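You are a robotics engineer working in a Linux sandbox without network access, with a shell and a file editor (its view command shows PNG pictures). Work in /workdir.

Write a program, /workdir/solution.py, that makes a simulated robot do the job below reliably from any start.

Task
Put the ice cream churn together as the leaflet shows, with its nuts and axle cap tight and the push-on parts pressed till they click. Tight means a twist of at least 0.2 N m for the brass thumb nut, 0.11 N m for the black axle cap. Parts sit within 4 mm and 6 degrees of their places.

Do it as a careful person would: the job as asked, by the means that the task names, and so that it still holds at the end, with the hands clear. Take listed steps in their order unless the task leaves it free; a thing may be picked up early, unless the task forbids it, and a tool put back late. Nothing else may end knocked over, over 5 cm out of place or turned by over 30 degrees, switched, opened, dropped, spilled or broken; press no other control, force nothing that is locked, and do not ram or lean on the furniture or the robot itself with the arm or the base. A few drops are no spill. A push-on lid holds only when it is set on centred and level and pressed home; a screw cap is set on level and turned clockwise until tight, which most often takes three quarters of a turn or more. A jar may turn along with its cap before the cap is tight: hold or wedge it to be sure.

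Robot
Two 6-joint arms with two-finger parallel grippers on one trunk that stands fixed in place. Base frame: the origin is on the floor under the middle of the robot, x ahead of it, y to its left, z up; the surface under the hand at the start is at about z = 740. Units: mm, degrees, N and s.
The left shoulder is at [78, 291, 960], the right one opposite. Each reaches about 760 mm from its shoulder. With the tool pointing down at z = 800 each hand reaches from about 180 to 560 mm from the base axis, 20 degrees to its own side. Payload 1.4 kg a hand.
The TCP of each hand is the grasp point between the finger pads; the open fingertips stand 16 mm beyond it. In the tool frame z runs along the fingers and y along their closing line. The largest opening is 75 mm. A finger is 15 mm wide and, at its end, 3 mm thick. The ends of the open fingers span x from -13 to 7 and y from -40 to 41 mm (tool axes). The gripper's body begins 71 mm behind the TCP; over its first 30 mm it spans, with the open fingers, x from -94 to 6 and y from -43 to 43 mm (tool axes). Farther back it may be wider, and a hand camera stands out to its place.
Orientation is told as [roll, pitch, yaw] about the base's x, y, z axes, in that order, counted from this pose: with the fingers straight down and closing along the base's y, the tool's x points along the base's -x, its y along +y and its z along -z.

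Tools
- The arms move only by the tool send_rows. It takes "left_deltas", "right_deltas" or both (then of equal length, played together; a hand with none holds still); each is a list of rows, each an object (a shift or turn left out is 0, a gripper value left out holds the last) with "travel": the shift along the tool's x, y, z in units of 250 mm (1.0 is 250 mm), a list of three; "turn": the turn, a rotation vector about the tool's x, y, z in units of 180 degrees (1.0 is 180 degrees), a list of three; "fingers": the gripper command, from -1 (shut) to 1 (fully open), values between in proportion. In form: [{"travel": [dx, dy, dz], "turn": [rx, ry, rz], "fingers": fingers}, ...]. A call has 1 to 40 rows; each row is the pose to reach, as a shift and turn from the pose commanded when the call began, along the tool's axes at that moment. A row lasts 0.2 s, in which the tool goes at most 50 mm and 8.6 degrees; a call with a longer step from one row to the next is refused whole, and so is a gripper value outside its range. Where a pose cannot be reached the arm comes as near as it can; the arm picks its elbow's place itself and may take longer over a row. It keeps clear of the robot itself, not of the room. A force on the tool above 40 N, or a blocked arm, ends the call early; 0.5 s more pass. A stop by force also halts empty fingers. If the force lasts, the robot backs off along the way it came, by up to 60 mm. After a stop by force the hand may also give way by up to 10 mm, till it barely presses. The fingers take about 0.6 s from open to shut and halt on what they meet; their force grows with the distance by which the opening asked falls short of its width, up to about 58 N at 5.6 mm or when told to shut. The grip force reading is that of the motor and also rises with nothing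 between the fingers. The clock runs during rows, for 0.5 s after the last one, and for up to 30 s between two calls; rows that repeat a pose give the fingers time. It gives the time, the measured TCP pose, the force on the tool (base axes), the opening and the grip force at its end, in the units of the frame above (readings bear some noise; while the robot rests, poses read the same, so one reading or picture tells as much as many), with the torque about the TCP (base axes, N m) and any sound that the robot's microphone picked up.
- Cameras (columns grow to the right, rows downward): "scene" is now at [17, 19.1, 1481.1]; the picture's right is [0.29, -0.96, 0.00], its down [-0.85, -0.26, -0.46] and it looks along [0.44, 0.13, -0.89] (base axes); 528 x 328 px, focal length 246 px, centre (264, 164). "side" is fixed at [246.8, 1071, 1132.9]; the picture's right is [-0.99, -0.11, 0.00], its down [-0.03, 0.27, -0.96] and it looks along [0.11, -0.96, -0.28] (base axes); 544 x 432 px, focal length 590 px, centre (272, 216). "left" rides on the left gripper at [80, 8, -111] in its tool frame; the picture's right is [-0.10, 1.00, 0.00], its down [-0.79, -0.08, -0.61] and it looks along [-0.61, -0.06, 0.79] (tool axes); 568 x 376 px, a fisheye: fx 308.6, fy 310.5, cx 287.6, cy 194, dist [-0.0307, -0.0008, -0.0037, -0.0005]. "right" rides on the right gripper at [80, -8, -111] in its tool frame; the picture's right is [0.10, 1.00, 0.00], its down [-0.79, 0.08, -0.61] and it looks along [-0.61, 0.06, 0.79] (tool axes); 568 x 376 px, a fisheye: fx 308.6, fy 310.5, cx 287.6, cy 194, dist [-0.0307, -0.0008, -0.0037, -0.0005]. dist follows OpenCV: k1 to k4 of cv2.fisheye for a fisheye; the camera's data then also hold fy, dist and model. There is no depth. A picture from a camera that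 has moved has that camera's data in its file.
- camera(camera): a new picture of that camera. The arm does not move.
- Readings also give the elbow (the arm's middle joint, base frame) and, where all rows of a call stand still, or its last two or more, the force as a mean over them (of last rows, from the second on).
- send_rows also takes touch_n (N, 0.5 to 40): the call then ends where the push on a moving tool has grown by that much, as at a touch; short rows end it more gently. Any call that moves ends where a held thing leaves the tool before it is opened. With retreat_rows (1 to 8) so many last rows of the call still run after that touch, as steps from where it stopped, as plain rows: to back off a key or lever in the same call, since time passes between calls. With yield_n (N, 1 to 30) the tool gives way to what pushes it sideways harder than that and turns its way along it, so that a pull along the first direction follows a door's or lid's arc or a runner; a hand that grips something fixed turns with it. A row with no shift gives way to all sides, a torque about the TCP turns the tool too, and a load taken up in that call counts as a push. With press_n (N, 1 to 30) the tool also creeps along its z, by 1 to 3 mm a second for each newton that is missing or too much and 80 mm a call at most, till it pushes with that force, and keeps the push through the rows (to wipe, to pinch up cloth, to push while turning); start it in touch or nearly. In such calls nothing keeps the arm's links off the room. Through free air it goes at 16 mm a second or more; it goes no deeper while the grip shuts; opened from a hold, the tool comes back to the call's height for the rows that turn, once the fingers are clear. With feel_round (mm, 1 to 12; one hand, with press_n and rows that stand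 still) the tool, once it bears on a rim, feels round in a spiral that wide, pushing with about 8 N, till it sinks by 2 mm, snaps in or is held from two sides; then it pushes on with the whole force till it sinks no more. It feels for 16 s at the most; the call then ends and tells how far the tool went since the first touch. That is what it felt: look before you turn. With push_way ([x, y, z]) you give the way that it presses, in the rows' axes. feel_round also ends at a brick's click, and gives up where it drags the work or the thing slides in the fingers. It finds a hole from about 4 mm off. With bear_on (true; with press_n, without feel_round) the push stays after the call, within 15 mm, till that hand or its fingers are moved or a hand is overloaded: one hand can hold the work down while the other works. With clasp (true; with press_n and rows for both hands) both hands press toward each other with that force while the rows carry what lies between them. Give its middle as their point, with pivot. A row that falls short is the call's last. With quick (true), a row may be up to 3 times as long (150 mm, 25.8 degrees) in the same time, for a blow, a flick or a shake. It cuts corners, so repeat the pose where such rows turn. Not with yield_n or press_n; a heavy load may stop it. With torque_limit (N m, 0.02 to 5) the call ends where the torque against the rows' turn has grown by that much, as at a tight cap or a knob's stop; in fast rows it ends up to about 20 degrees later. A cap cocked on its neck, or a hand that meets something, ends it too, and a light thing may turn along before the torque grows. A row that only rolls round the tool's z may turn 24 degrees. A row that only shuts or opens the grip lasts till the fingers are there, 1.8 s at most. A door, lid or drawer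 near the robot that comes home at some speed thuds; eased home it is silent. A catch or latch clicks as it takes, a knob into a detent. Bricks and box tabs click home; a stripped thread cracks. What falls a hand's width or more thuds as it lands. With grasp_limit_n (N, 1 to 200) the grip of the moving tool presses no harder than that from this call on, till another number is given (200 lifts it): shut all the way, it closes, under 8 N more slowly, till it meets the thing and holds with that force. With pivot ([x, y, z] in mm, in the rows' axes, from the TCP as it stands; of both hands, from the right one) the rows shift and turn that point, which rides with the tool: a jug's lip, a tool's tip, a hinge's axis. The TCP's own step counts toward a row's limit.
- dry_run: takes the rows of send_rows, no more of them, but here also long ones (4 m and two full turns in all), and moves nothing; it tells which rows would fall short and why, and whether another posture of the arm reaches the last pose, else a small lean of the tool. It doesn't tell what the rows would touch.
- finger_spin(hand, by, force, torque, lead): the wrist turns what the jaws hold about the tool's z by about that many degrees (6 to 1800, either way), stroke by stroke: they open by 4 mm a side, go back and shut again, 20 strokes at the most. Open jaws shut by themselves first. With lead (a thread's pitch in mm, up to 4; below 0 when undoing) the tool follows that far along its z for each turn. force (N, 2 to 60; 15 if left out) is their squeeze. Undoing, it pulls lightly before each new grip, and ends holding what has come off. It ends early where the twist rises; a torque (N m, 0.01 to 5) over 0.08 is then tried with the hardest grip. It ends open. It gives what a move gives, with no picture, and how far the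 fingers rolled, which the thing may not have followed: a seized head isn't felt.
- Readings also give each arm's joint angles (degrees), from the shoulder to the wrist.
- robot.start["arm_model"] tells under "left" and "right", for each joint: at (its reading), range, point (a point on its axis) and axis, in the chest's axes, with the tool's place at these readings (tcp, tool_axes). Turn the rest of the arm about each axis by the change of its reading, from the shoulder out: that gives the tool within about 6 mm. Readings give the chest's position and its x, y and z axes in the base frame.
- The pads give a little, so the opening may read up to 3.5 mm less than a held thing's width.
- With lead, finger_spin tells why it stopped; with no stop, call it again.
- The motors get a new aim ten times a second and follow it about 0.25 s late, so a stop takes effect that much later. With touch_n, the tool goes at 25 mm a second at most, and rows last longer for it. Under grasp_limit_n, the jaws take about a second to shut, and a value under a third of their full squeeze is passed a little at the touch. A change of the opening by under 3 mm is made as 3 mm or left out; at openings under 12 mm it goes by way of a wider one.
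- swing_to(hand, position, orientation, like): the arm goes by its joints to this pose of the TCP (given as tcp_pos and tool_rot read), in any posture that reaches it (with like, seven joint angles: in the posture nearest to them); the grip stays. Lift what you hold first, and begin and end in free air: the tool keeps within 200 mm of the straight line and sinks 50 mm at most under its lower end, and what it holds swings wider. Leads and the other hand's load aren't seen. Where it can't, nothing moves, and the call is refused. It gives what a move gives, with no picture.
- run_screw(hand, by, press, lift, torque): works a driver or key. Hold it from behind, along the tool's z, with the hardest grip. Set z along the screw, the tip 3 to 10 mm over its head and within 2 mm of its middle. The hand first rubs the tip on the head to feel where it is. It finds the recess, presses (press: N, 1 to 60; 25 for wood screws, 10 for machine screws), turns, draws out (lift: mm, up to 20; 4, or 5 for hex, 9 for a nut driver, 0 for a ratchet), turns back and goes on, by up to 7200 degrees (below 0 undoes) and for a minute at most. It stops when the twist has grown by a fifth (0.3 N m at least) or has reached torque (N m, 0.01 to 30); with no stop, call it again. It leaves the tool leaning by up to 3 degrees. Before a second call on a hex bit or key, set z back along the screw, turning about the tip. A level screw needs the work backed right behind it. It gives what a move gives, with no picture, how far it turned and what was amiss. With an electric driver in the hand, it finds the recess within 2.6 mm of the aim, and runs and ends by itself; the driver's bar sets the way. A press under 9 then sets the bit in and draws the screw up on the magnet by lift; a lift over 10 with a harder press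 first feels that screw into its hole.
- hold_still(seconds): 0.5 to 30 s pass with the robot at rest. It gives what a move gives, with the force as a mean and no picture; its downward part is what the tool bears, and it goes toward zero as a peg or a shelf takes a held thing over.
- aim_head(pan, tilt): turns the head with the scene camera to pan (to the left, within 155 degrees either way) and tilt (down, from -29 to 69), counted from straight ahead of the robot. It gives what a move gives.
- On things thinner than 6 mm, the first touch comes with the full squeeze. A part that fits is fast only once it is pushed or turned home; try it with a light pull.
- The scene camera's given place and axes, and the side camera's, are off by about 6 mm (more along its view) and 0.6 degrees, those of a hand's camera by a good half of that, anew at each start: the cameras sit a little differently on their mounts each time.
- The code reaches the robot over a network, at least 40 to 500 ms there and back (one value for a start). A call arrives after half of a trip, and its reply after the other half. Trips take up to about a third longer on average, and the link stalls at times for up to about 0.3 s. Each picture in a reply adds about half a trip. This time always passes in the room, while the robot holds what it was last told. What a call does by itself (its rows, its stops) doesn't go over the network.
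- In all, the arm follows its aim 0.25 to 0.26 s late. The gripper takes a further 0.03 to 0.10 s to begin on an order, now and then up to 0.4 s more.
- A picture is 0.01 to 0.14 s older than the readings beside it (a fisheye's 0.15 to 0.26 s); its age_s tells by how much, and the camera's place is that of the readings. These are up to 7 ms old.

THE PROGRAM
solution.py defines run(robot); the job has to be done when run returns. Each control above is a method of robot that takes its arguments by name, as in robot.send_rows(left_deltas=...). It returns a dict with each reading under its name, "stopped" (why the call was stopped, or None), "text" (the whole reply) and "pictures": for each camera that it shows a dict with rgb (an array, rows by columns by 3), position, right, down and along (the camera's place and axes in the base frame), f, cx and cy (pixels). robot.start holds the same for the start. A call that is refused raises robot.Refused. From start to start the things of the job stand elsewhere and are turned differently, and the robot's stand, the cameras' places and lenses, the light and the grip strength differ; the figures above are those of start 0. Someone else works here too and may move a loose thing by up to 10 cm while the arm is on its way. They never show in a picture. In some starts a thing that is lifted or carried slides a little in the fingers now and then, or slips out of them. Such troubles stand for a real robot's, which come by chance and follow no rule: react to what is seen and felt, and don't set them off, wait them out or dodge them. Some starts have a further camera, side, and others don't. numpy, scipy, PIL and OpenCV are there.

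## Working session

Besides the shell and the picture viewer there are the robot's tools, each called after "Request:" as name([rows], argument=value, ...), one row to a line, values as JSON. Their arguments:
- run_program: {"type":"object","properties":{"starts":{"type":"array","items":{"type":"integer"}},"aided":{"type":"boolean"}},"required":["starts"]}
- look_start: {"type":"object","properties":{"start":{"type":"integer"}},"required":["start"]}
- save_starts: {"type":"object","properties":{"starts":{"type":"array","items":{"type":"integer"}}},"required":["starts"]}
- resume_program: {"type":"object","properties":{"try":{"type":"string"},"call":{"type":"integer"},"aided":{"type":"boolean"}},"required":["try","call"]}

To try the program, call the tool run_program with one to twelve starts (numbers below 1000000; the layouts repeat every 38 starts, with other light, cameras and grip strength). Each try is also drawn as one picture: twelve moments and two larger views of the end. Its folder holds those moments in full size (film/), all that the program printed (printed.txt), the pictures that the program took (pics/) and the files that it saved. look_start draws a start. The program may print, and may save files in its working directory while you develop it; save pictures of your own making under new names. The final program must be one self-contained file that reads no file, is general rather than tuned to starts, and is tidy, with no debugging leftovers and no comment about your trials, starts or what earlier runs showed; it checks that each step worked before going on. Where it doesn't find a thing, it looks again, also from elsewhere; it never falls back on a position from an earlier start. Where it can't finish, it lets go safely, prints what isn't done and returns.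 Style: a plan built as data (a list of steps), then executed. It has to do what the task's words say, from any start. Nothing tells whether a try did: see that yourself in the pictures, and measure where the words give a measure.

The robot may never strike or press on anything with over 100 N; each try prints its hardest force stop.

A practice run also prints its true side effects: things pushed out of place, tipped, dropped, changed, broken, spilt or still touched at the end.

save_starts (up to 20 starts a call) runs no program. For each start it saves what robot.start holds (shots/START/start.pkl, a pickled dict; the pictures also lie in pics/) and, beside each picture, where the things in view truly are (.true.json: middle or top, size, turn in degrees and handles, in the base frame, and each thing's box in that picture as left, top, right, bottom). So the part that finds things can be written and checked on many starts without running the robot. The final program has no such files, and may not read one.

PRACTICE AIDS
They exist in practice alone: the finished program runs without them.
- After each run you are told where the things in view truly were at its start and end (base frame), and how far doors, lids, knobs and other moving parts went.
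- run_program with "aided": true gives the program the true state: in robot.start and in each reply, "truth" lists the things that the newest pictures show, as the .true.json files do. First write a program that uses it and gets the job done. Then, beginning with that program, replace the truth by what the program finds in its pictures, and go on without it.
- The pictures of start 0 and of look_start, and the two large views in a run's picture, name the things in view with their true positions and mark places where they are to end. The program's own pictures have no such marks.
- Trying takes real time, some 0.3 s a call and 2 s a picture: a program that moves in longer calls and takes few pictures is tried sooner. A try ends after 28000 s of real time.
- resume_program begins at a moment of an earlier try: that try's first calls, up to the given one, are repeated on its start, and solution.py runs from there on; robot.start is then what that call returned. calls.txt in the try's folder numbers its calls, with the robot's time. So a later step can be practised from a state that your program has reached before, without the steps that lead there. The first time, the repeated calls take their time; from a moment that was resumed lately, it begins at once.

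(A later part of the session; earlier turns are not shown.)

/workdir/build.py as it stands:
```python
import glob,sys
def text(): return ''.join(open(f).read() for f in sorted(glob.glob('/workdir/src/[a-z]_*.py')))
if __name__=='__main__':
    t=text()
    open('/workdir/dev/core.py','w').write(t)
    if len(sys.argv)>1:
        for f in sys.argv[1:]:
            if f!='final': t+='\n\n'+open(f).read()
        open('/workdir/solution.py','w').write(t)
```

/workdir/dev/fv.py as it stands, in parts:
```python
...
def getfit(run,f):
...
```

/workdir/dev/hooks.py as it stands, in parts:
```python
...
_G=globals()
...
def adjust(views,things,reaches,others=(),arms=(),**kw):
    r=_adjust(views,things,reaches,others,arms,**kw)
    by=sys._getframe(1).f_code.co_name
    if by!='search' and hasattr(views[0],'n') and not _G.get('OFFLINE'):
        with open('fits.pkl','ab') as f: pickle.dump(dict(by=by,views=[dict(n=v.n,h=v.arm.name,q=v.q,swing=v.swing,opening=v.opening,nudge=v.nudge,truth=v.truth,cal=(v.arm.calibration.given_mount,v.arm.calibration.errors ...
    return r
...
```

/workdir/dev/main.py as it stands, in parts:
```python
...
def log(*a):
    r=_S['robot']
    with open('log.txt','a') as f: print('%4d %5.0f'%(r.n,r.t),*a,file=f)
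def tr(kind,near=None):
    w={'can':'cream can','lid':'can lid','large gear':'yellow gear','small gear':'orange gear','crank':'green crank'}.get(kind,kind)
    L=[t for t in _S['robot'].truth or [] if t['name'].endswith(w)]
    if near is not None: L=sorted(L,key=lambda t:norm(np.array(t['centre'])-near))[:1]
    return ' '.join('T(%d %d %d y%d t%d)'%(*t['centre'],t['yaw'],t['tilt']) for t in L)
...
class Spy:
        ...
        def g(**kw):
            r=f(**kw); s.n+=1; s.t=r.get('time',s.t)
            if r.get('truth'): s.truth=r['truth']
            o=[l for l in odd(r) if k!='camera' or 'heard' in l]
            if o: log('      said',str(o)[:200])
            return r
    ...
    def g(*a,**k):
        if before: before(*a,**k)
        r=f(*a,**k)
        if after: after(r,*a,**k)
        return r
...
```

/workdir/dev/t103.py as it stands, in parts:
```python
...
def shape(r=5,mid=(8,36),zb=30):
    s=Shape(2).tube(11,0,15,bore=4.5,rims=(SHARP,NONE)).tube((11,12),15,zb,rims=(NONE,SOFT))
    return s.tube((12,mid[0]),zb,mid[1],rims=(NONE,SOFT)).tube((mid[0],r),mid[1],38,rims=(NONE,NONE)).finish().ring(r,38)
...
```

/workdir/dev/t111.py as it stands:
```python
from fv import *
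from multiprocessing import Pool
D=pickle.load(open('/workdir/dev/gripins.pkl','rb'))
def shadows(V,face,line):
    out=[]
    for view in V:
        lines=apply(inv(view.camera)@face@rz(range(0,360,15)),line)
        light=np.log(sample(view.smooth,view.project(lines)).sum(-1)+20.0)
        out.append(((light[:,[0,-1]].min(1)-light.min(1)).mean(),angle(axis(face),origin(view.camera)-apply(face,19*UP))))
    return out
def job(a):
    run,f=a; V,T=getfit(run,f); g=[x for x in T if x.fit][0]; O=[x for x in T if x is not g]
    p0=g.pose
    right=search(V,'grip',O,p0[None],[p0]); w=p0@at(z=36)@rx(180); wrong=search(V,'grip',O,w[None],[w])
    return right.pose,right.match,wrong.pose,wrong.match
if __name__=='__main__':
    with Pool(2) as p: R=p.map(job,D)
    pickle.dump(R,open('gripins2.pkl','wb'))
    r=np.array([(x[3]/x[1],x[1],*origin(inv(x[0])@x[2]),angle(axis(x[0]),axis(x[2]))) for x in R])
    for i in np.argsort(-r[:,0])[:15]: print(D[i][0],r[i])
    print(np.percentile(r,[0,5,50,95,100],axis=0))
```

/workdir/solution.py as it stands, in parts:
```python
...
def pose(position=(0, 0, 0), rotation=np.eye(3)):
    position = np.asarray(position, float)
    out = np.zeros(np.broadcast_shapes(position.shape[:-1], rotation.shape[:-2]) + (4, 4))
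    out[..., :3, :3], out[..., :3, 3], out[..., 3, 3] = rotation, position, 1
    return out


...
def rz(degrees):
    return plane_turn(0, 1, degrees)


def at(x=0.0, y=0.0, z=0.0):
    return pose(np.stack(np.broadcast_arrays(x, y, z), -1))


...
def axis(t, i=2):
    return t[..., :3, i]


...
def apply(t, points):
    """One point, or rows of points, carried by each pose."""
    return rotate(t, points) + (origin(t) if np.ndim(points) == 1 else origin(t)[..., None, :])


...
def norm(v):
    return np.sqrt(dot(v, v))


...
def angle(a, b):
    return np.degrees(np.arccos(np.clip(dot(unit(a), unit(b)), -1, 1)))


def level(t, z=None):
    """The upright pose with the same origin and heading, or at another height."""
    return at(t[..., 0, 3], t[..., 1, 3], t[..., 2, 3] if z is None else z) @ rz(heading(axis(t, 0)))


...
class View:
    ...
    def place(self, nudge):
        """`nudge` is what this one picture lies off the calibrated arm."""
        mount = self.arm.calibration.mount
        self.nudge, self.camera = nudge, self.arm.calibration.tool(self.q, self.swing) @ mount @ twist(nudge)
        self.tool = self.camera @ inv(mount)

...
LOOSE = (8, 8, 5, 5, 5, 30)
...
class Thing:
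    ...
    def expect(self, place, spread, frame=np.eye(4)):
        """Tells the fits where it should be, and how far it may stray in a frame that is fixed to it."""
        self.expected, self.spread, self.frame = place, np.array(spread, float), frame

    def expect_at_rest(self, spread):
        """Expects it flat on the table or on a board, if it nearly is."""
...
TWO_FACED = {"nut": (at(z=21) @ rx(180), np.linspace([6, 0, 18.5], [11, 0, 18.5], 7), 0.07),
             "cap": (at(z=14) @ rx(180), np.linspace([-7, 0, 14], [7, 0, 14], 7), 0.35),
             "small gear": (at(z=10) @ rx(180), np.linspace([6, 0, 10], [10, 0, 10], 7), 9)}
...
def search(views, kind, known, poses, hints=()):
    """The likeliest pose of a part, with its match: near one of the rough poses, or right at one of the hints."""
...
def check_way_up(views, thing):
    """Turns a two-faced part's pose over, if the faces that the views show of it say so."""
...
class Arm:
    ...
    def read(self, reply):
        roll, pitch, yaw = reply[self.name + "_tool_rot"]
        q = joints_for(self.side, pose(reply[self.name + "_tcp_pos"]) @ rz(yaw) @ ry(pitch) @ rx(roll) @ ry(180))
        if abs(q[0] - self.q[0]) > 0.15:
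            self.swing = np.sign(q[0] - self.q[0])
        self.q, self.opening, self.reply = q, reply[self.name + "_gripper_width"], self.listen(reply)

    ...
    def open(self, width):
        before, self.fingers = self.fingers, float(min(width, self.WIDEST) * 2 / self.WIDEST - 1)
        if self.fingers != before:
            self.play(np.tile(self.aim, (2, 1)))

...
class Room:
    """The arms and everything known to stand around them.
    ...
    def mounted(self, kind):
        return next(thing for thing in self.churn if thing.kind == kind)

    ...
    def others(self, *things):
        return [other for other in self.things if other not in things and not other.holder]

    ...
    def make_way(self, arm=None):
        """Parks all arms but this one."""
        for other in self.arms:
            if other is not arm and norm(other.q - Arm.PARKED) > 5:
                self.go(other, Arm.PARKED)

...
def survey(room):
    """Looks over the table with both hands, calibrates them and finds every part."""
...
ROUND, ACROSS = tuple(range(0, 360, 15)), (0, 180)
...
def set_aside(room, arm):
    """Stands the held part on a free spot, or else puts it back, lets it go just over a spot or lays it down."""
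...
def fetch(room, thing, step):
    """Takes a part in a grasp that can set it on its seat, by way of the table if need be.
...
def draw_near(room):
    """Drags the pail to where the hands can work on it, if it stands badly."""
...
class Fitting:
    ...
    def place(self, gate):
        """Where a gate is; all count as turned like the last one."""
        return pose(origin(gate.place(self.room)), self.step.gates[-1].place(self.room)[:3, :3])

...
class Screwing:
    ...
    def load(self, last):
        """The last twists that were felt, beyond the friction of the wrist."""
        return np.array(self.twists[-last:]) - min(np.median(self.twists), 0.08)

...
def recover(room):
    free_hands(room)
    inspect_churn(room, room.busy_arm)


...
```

View /workdir/v/a.png

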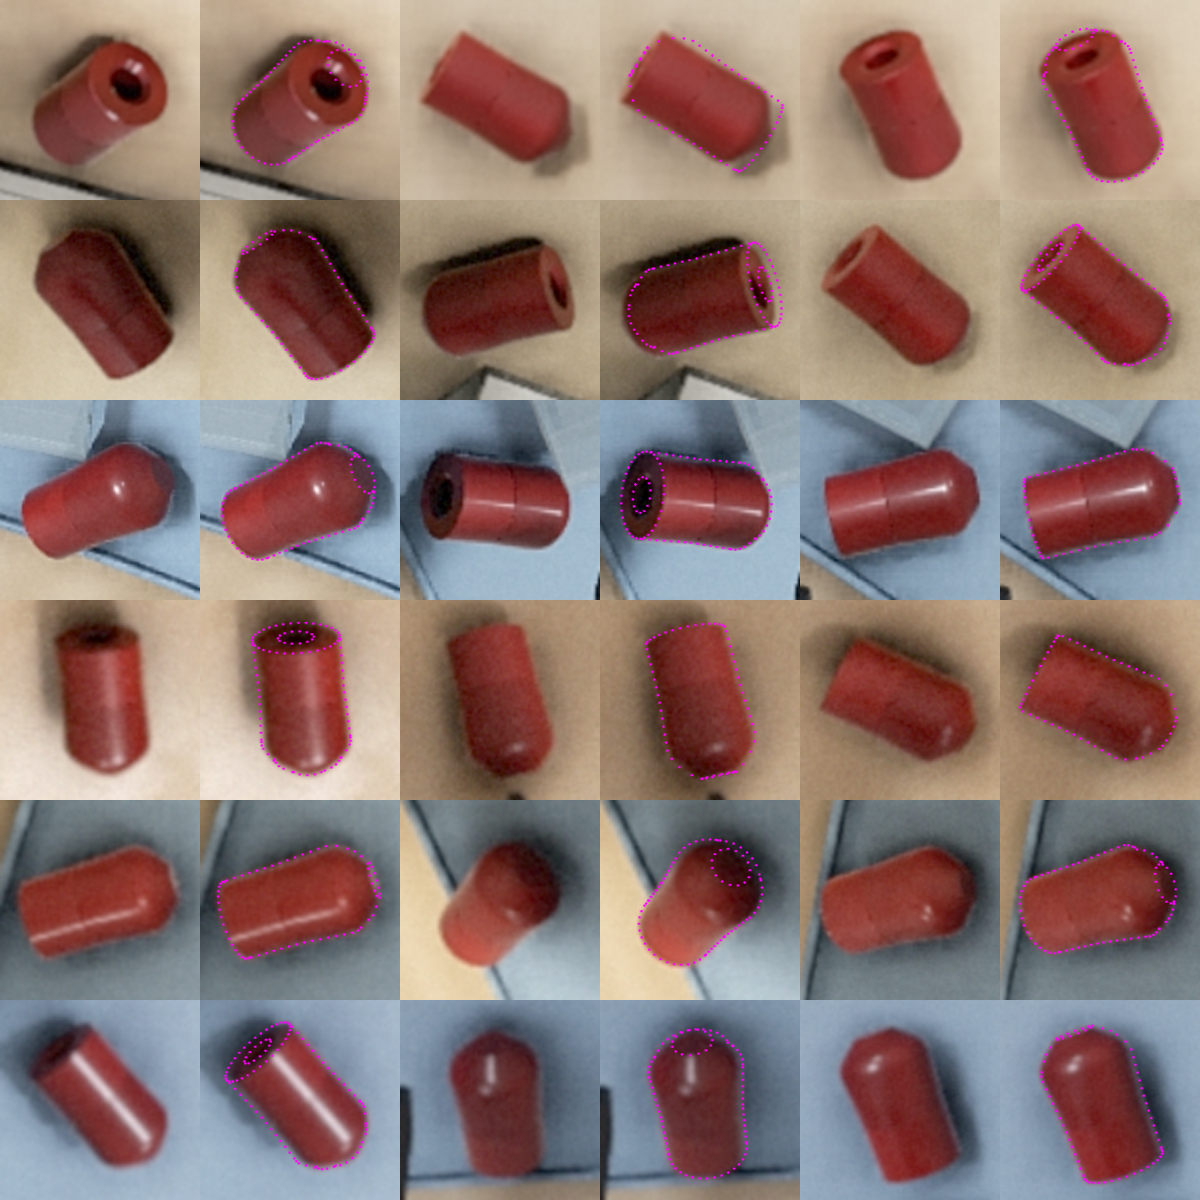

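```bash
cd /workdir/dev && cat > t115.py <<'E'
from t111 import *
R=pickle.load(open('gripins2.pkl','rb'))
r=np.array([x[3]/x[1] for x in R]); out=[]
for i in np.argsort(-r)[:50]:
    run,f=D[i]; row=[]
    if run=='055_271' and f['views'][0]['n']==986: continue
    for wide in 0,1:
        V,T=getfit(run,f); g=[x for x in T if x.fit][0]; p0=g.pose
        for v in V: v.place(np.zeros(6))
        g.pose=R[i][2]; check_way_up(V,g)
        if wide: g.expect(g.pose,LOOSE); adjust(V,[g],(4,3),T,steady=True)
        g.expect_at_rest(1); adjust(V,[g],(2,1.5,1.5),T)
        row+=[norm(g.middle-apply(p0,g.shape.centre)),angle(axis(g.pose),axis(p0))]
    out.append(row)
print(np.percentile(out,[50,75,90,95,100],axis=0))
E
python3 t115.py
cat > griptest.py <<'E'
class FakeStep:
    rise=26
    def seats(s,room): return level(room.mounted('pail').pose@at(36,-60,168))@rz(ROUND)
def _run(robot):
    room=Room(robot); survey(room); g=[t for t in room.things if t.kind=='grip'][0]
    real=check_way_up
    def wrong(views,thing):
        p=thing.pose; real(views,thing); log(' real check flips',p is not thing.pose)
        if abs(thing.pose[2,2])<.7 or thing.pose[2,2]<0:
            w=thing.pose@TWO_FACED['grip'][0]; thing.pose=search(views,'grip',room.others(thing),w[None],[w]).pose
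    def logged(views,thing):
        p=thing.pose; real(views,thing); log(' real check flips',p is not thing.pose)
    for check in wrong,logged:
        _G['check_way_up']=check; log('PHASE',check.__name__)
        for k in range(3):
            try:
                if k: recover(room)
                draw_near(room); fetch(room,g,FakeStep()); set_aside(room,g.holder); break
            except Trouble as t: print(check.__name__,t); g.misses+=1
        g.misses=1
    room.make_way(); robot.camera(camera='scene'); print(tr('grip'))
E
cd .. && python3 build.py dev/hooks.py dev/main.py dev/griptest.py && python3 -c "import ast;ast.parse(open('solution.py').read())" && diff <(head -2360 solution.py) src_old6/final_057.py
```

```text
[[  0.48   1.45   0.38   0.78]
 [  1.16   2.92   1.18   2.08]
 [  2.19   5.06   1.97   4.35]
 [  3.44  10.14   3.28   9.71]
 [  5.17  16.14   5.02  16.09]]
770d769
<              "grip": (at(z=32.5) @ rx(180), np.linspace([-8, 0, 32.5], [8, 0, 32.5], 7), 0.2),
2360d2358
< 
```

Request:
run_program(starts=[292,271,265,260,262,263], aided=true)

```text
start 292: the program ran to its end; ended at 351 s after 160 calls; force stops 0; side effects: none; picture: runs/060_start292/film.png
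truly, at the start (base frame, mm): wooden churn pail middle [403.0, 125.0, 815.0], turned -141.0 degrees; cream can middle [518.0, 500.0, 798.0], turned -84.0 degrees; white dasher middle [552.0, 376.0, 817.0], turned 39.0 degrees; can lid middle [427.0, 431.0, 759.0], turned -84.0 degrees; green gear bridge middle [293.0, 403.0, 777.0], turned -95.0 degrees; large yellow gear middle [353.0, -95.0, 762.0], turned -86.0 degrees; brass thumb nut middle [278.0, -99.0, 755.0], turned -86.0 degrees; brass thumb nut middle [257.0, -146.0, 755.0], turned 170.0 degrees; small orange gear middle [275.0, -210.0, 753.0], turned -128.0 degrees; clear gear cover middle [368.0, -191.0, 757.0], turned 90.0 degrees; green crank middle [435.0, -112.0, 760.0], turned 4.0 degrees; black axle cap middle [450.0, -248.0, 756.0], turned 169.0 degrees; red crank grip middle [604.0, -46.0, 751.0], turned 64.0 degrees; blue gear board middle [383.0, -162.0, 745.0], turned -86.0 degrees; grey can board middle [435.0, 431.0, 747.0], turned -84.0 degrees
truly, at the end (base frame, mm): wooden churn pail middle [323.0, 70.0, 815.0], turned -144.0 degrees; cream can middle [518.0, 500.0, 798.0], turned -84.0 degrees; white dasher middle [552.0, 376.0, 817.0], turned 39.0 degrees; can lid middle [427.0, 431.0, 759.0], turned -84.0 degrees; green gear bridge middle [293.0, 403.0, 777.0], turned -95.0 degrees; large yellow gear middle [353.0, -95.0, 762.0], turned -86.0 degrees; brass thumb nut middle [278.0, -99.0, 755.0], turned -86.0 degrees; brass thumb nut middle [257.0, -146.0, 755.0], turned 170.0 degrees; small orange gear middle [275.0, -210.0, 753.0], turned -128.0 degrees; clear gear cover middle [368.0, -191.0, 757.0], turned 90.0 degrees; green crank middle [435.0, -112.0, 760.0], turned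 4.0 degrees; black axle cap middle [450.0, -248.0, 756.0], turned 169.0 degrees; red crank grip middle [451.0, -199.0, 767.0], turned -152.0 degrees; grey can board middle [435.0, 431.0, 747.0], turned -84.0 degrees; blue gear board middle [383.0, -162.0, 745.0], turned -86.0 degrees
T(451 -199 767 y-152 t0)

start 271: the program ran to its end; ended at 948 s after 264 calls; force stops 0; side effects: none; picture: runs/060_start271/film.png
truly, at the start (base frame, mm): wooden churn pail middle [401.0, 103.0, 815.0], turned -115.0 degrees; cream can middle [466.0, 512.0, 798.0], turned -81.0 degrees; white dasher middle [558.0, 309.0, 809.0], turned -52.0 degrees; can lid middle [379.0, 438.0, 759.0], turned -81.0 degrees; green gear bridge middle [279.0, 376.0, 779.0], turned -78.0 degrees; large yellow gear middle [277.0, -248.0, 762.0], turned 67.0 degrees; brass thumb nut middle [243.0, -150.0, 755.0], turned -151.0 degrees; brass thumb nut middle [293.0, -168.0, 755.0], turned 169.0 degrees; small orange gear middle [415.0, -244.0, 753.0], turned 49.0 degrees; clear gear cover middle [354.0, -239.0, 757.0], turned -92.0 degrees; green crank middle [434.0, -164.0, 760.0], turned -2.0 degrees; black axle cap middle [431.0, -298.0, 756.0], turned 80.0 degrees; red crank grip middle [584.0, -57.0, 751.0], turned 73.0 degrees; blue gear board middle [377.0, -209.0, 745.0], turned -92.0 degrees; grey can board middle [386.0, 439.0, 747.0], turned -81.0 degrees
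truly, at the end (base frame, mm): wooden churn pail middle [353.0, 54.0, 815.0], turned -117.0 degrees; cream can middle [466.0, 512.0, 798.0], turned -81.0 degrees; white dasher middle [558.0, 309.0, 809.0], turned -52.0 degrees; can lid middle [379.0, 438.0, 759.0], turned -81.0 degrees; green gear bridge middle [279.0, 376.0, 779.0], turned -78.0 degrees; large yellow gear middle [277.0, -248.0, 762.0], turned 67.0 degrees; brass thumb nut middle [243.0, -150.0, 755.0], turned -151.0 degrees; brass thumb nut middle [293.0, -168.0, 755.0], turned 169.0 degrees; small orange gear middle [415.0, -244.0, 753.0], turned 49.0 degrees; clear gear cover middle [354.0, -239.0, 757.0], turned -92.0 degrees; green crank middle [434.0, -164.0, 760.0], turned -2.0 degrees; black axle cap middle [431.0, -298.0, 756.0], turned 80.0 degrees; red crank grip middle [335.0, -378.0, 759.0], turned -44.0 degrees; grey can board middle [386.0, 439.0, 747.0], turned -81.0 degrees; blue gear board middle [377.0, -209.0, 745.0], turned -92.0 degrees
logged no hand can take the grip to its place
logged no hand can take the grip to its place
logged no hand can take the grip to its place
T(335 -378 759 y-44 t180)

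start 265: the program ran to its end; ended at 628 s after 272 calls; force stops 0; side effects: none; picture: runs/060_start265/film.png
truly, at the start (base frame, mm): wooden churn pail middle [484.0, 172.0, 815.0], turned -24.0 degrees; cream can middle [626.0, 523.0, 798.0], turned -87.0 degrees; white dasher middle [650.0, 413.0, 818.0], turned -103.0 degrees; can lid middle [531.0, 458.0, 759.0], turned -87.0 degrees; green gear bridge middle [439.0, 452.0, 780.0], turned -87.0 degrees; large yellow gear middle [470.0, -57.0, 762.0], turned -90.0 degrees; brass thumb nut middle [388.0, -29.0, 755.0], turned -84.0 degrees; brass thumb nut middle [334.0, -56.0, 750.0], turned -83.0 degrees; small orange gear middle [374.0, -117.0, 753.0], turned -92.0 degrees; clear gear cover middle [475.0, -174.0, 757.0], turned 90.0 degrees; green crank middle [550.0, -78.0, 760.0], turned 0.0 degrees; black axle cap middle [383.0, -228.0, 756.0], turned -65.0 degrees; red crank grip middle [694.0, -65.0, 752.0], turned 75.0 degrees; grey can board middle [539.0, 458.0, 747.0], turned -87.0 degrees; blue gear board middle [495.0, -125.0, 745.0], turned -90.0 degrees
truly, at the end (base frame, mm): wooden churn pail middle [381.0, 122.0, 815.0], turned 34.0 degrees; cream can middle [626.0, 523.0, 798.0], turned -87.0 degrees; white dasher middle [650.0, 413.0, 818.0], turned -103.0 degrees; can lid middle [531.0, 458.0, 759.0], turned -87.0 degrees; green gear bridge middle [439.0, 452.0, 780.0], turned -87.0 degrees; large yellow gear middle [470.0, -57.0, 762.0], turned -90.0 degrees; brass thumb nut middle [388.0, -29.0, 755.0], turned -84.0 degrees; brass thumb nut middle [334.0, -56.0, 750.0], turned -82.0 degrees; small orange gear middle [374.0, -117.0, 753.0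], turned -92.0 degrees; clear gear cover middle [475.0, -174.0, 757.0], turned 90.0 degrees; green crank middle [550.0, -78.0, 760.0], turned 0.0 degrees; black axle cap middle [383.0, -228.0, 756.0], turned -65.0 degrees; red crank grip middle [335.0, 593.0, 751.0], turned -133.0 degrees; grey can board middle [539.0, 458.0, 747.0], turned -87.0 degrees
T(335 593 751 y-133 t89)

start 260: the program ran to its end; ended at 572 s after 237 calls; force stops 0; side effects: none; picture: runs/060_start260/film.png
truly, at the start (base frame, mm): wooden churn pail middle [437.0, 184.0, 815.0], turned -69.0 degrees; cream can middle [562.0, 537.0, 798.0], turned -82.0 degrees; white dasher middle [579.0, 418.0, 817.0], turned -82.0 degrees; can lid middle [473.0, 464.0, 759.0], turned -82.0 degrees; green gear bridge middle [363.0, 530.0, 779.0], turned 95.0 degrees; large yellow gear middle [492.0, -159.0, 762.0], turned -170.0 degrees; brass thumb nut middle [493.0, -218.0, 755.0], turned -9.0 degrees; brass thumb nut middle [291.0, -48.0, 755.0], turned -123.0 degrees; small orange gear middle [344.0, -246.0, 753.0], turned -137.0 degrees; clear gear cover middle [418.0, -159.0, 757.0], turned -77.0 degrees; green crank middle [475.0, -66.0, 760.0], turned 13.0 degrees; black axle cap middle [309.0, -93.0, 756.0], turned 137.0 degrees; red crank grip middle [644.0, -36.0, 751.0], turned 35.0 degrees; grey can board middle [481.0, 466.0, 747.0], turned -82.0 degrees; blue gear board middle [433.0, -124.0, 745.0], turned -77.0 degrees
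truly, at the end (base frame, mm): wooden churn pail middle [334.0, 99.0, 815.0], turned -117.0 degrees; cream can middle [562.0, 537.0, 798.0], turned -82.0 degrees; white dasher middle [579.0, 418.0, 817.0], turned -82.0 degrees; can lid middle [473.0, 464.0, 759.0], turned -82.0 degrees; green gear bridge middle [363.0, 530.0, 779.0], turned 95.0 degrees; large yellow gear middle [492.0, -159.0, 762.0], turned -170.0 degrees; brass thumb nut middle [493.0, -218.0, 755.0], turned -9.0 degrees; brass thumb nut middle [291.0, -48.0, 755.0], turned -123.0 degrees; small orange gear middle [344.0, -246.0, 753.0], turned -137.0 degrees; clear gear cover middle [419.0, -159.0, 757.0], turned -77.0 degrees; green crank middle [475.0, -66.0, 760.0], turned 13.0 degrees; black axle cap middle [309.0, -93.0, 756.0], turned 137.0 degrees; red crank grip middle [394.0, -53.0, 767.0], turned -1.0 degrees; grey can board middle [481.0, 466.0, 747.0], turned -82.0 degrees
wrong the fingers did not get to the grip
T(394 -53 767 y-1 t0)

start 262: the program ran to its end; ended at 932 s after 336 calls; force stops 0; side effects: none; picture: runs/060_start262/film.png
truly, at the start (base frame, mm): wooden churn pail middle [569.0, -9.0, 815.0], turned -116.0 degrees; cream can middle [637.0, 351.0, 798.0], turned -104.0 degrees; white dasher middle [614.0, 211.0, 818.0], turned -136.0 degrees; can lid middle [527.0, 316.0, 759.0], turned -104.0 degrees; green gear bridge middle [388.0, 289.0, 778.0], turned -94.0 degrees; large yellow gear middle [424.0, -231.0, 762.0], turned 32.0 degrees; brass thumb nut middle [343.0, -200.0, 755.0], turned 147.0 degrees; brass thumb nut middle [531.0, -382.0, 755.0], turned 97.0 degrees; small orange gear middle [385.0, -385.0, 753.0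], turned -63.0 degrees; clear gear cover middle [456.0, -326.0, 757.0], turned -83.0 degrees; green crank middle [363.0, -291.0, 760.0], turned 8.0 degrees; black axle cap middle [521.0, -334.0, 756.0], turned -83.0 degrees; red crank grip middle [734.0, -247.0, 751.0], turned -114.0 degrees; grey can board middle [535.0, 314.0, 747.0], turned -104.0 degrees; blue gear board middle [474.0, -292.0, 745.0], turned -83.0 degrees
truly, at the end (base frame, mm): wooden churn pail middle [379.0, -2.0, 815.0], turned -118.0 degrees; cream can middle [637.0, 351.0, 798.0], turned -104.0 degrees; white dasher middle [614.0, 211.0, 818.0], turned -136.0 degrees; can lid middle [527.0, 316.0, 759.0], turned -104.0 degrees; green gear bridge middle [388.0, 289.0, 778.0], turned -94.0 degrees; large yellow gear middle [424.0, -231.0, 762.0], turned 32.0 degrees; brass thumb nut middle [343.0, -200.0, 755.0], turned 147.0 degrees; brass thumb nut middle [531.0, -382.0, 755.0], turned 97.0 degrees; small orange gear middle [385.0, -385.0, 753.0], turned -63.0 degrees; clear gear cover middle [456.0, -326.0, 757.0], turned -83.0 degrees; green crank middle [363.0, -291.0, 760.0], turned 8.0 degrees; black axle cap middle [521.0, -334.0, 756.0], turned -83.0 degrees; red crank grip middle [215.0, 55.0, 57.0], turned -111.0 degrees; blue gear board middle [474.0, -292.0, 745.0], turned -83.0 degrees
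wrong no hand can take the grip to its place
wrong there is no place to look from
wrong there is no place to look from
logged the grip is nowhere to be seen
logged the grip is nowhere to be seen
logged there is no place to look from
T(215 55 57 y-111 t88)

start 263: the program ran to its end; ended at 1031 s after 265 calls; force stops 0; side effects: none; picture: runs/060_start263/film.png
truly, at the start (base frame, mm): wooden churn pail middle [515.0, 25.0, 815.0], turned 130.0 degrees; cream can middle [655.0, 342.0, 790.0], turned 34.0 degrees; white dasher middle [530.0, 299.0, 817.0], turned -87.0 degrees; can lid middle [468.0, 429.0, 759.0], turned 120.0 degrees; green gear bridge middle [337.0, 348.0, 780.0], turned -87.0 degrees; large yellow gear middle [437.0, -206.0, 762.0], turned -96.0 degrees; brass thumb nut middle [346.0, -179.0, 755.0], turned 134.0 degrees; brass thumb nut middle [326.0, -334.0, 755.0], turned -18.0 degrees; small orange gear middle [352.0, -384.0, 753.0], turned 116.0 degrees; clear gear cover middle [420.0, -315.0, 757.0], turned -90.0 degrees; green crank middle [496.0, -238.0, 760.0], turned 0.0 degrees; black axle cap middle [560.0, -383.0, 756.0], turned -70.0 degrees; red crank grip middle [531.0, -300.0, 760.0], turned -20.0 degrees; blue gear board middle [442.0, -284.0, 745.0], turned -90.0 degrees; grey can board middle [437.0, 354.0, 747.0], turned -87.0 degrees
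truly, at the end (base frame, mm): wooden churn pail middle [386.0, 0.0, 815.0], turned 133.0 degrees; cream can middle [655.0, 342.0, 790.0], turned 34.0 degrees; white dasher middle [530.0, 299.0, 817.0], turned -87.0 degrees; can lid middle [468.0, 429.0, 759.0], turned 120.0 degrees; green gear bridge middle [337.0, 348.0, 780.0], turned -87.0 degrees; large yellow gear middle [437.0, -206.0, 762.0], turned -96.0 degrees; brass thumb nut middle [346.0, -179.0, 755.0], turned 134.0 degrees; brass thumb nut middle [326.0, -334.0, 755.0], turned -18.0 degrees; small orange gear middle [352.0, -384.0, 753.0], turned 116.0 degrees; clear gear cover middle [420.0, -315.0, 757.0], turned -90.0 degrees; green crank middle [496.0, -238.0, 760.0], turned 0.0 degrees; black axle cap middle [560.0, -383.0, 756.0], turned -70.0 degrees; red crank grip middle [427.0, -480.0, 759.0], turned 137.0 degrees; grey can board middle [437.0, 354.0, 747.0], turned -87.0 degrees; blue gear board middle [442.0, -284.0, 745.0], turned -90.0 degrees
logged no hand can take the grip to its place
logged no hand can take the grip to its place
logged no hand can take the grip to its place
T(427 -480 759 y137 t180)
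```

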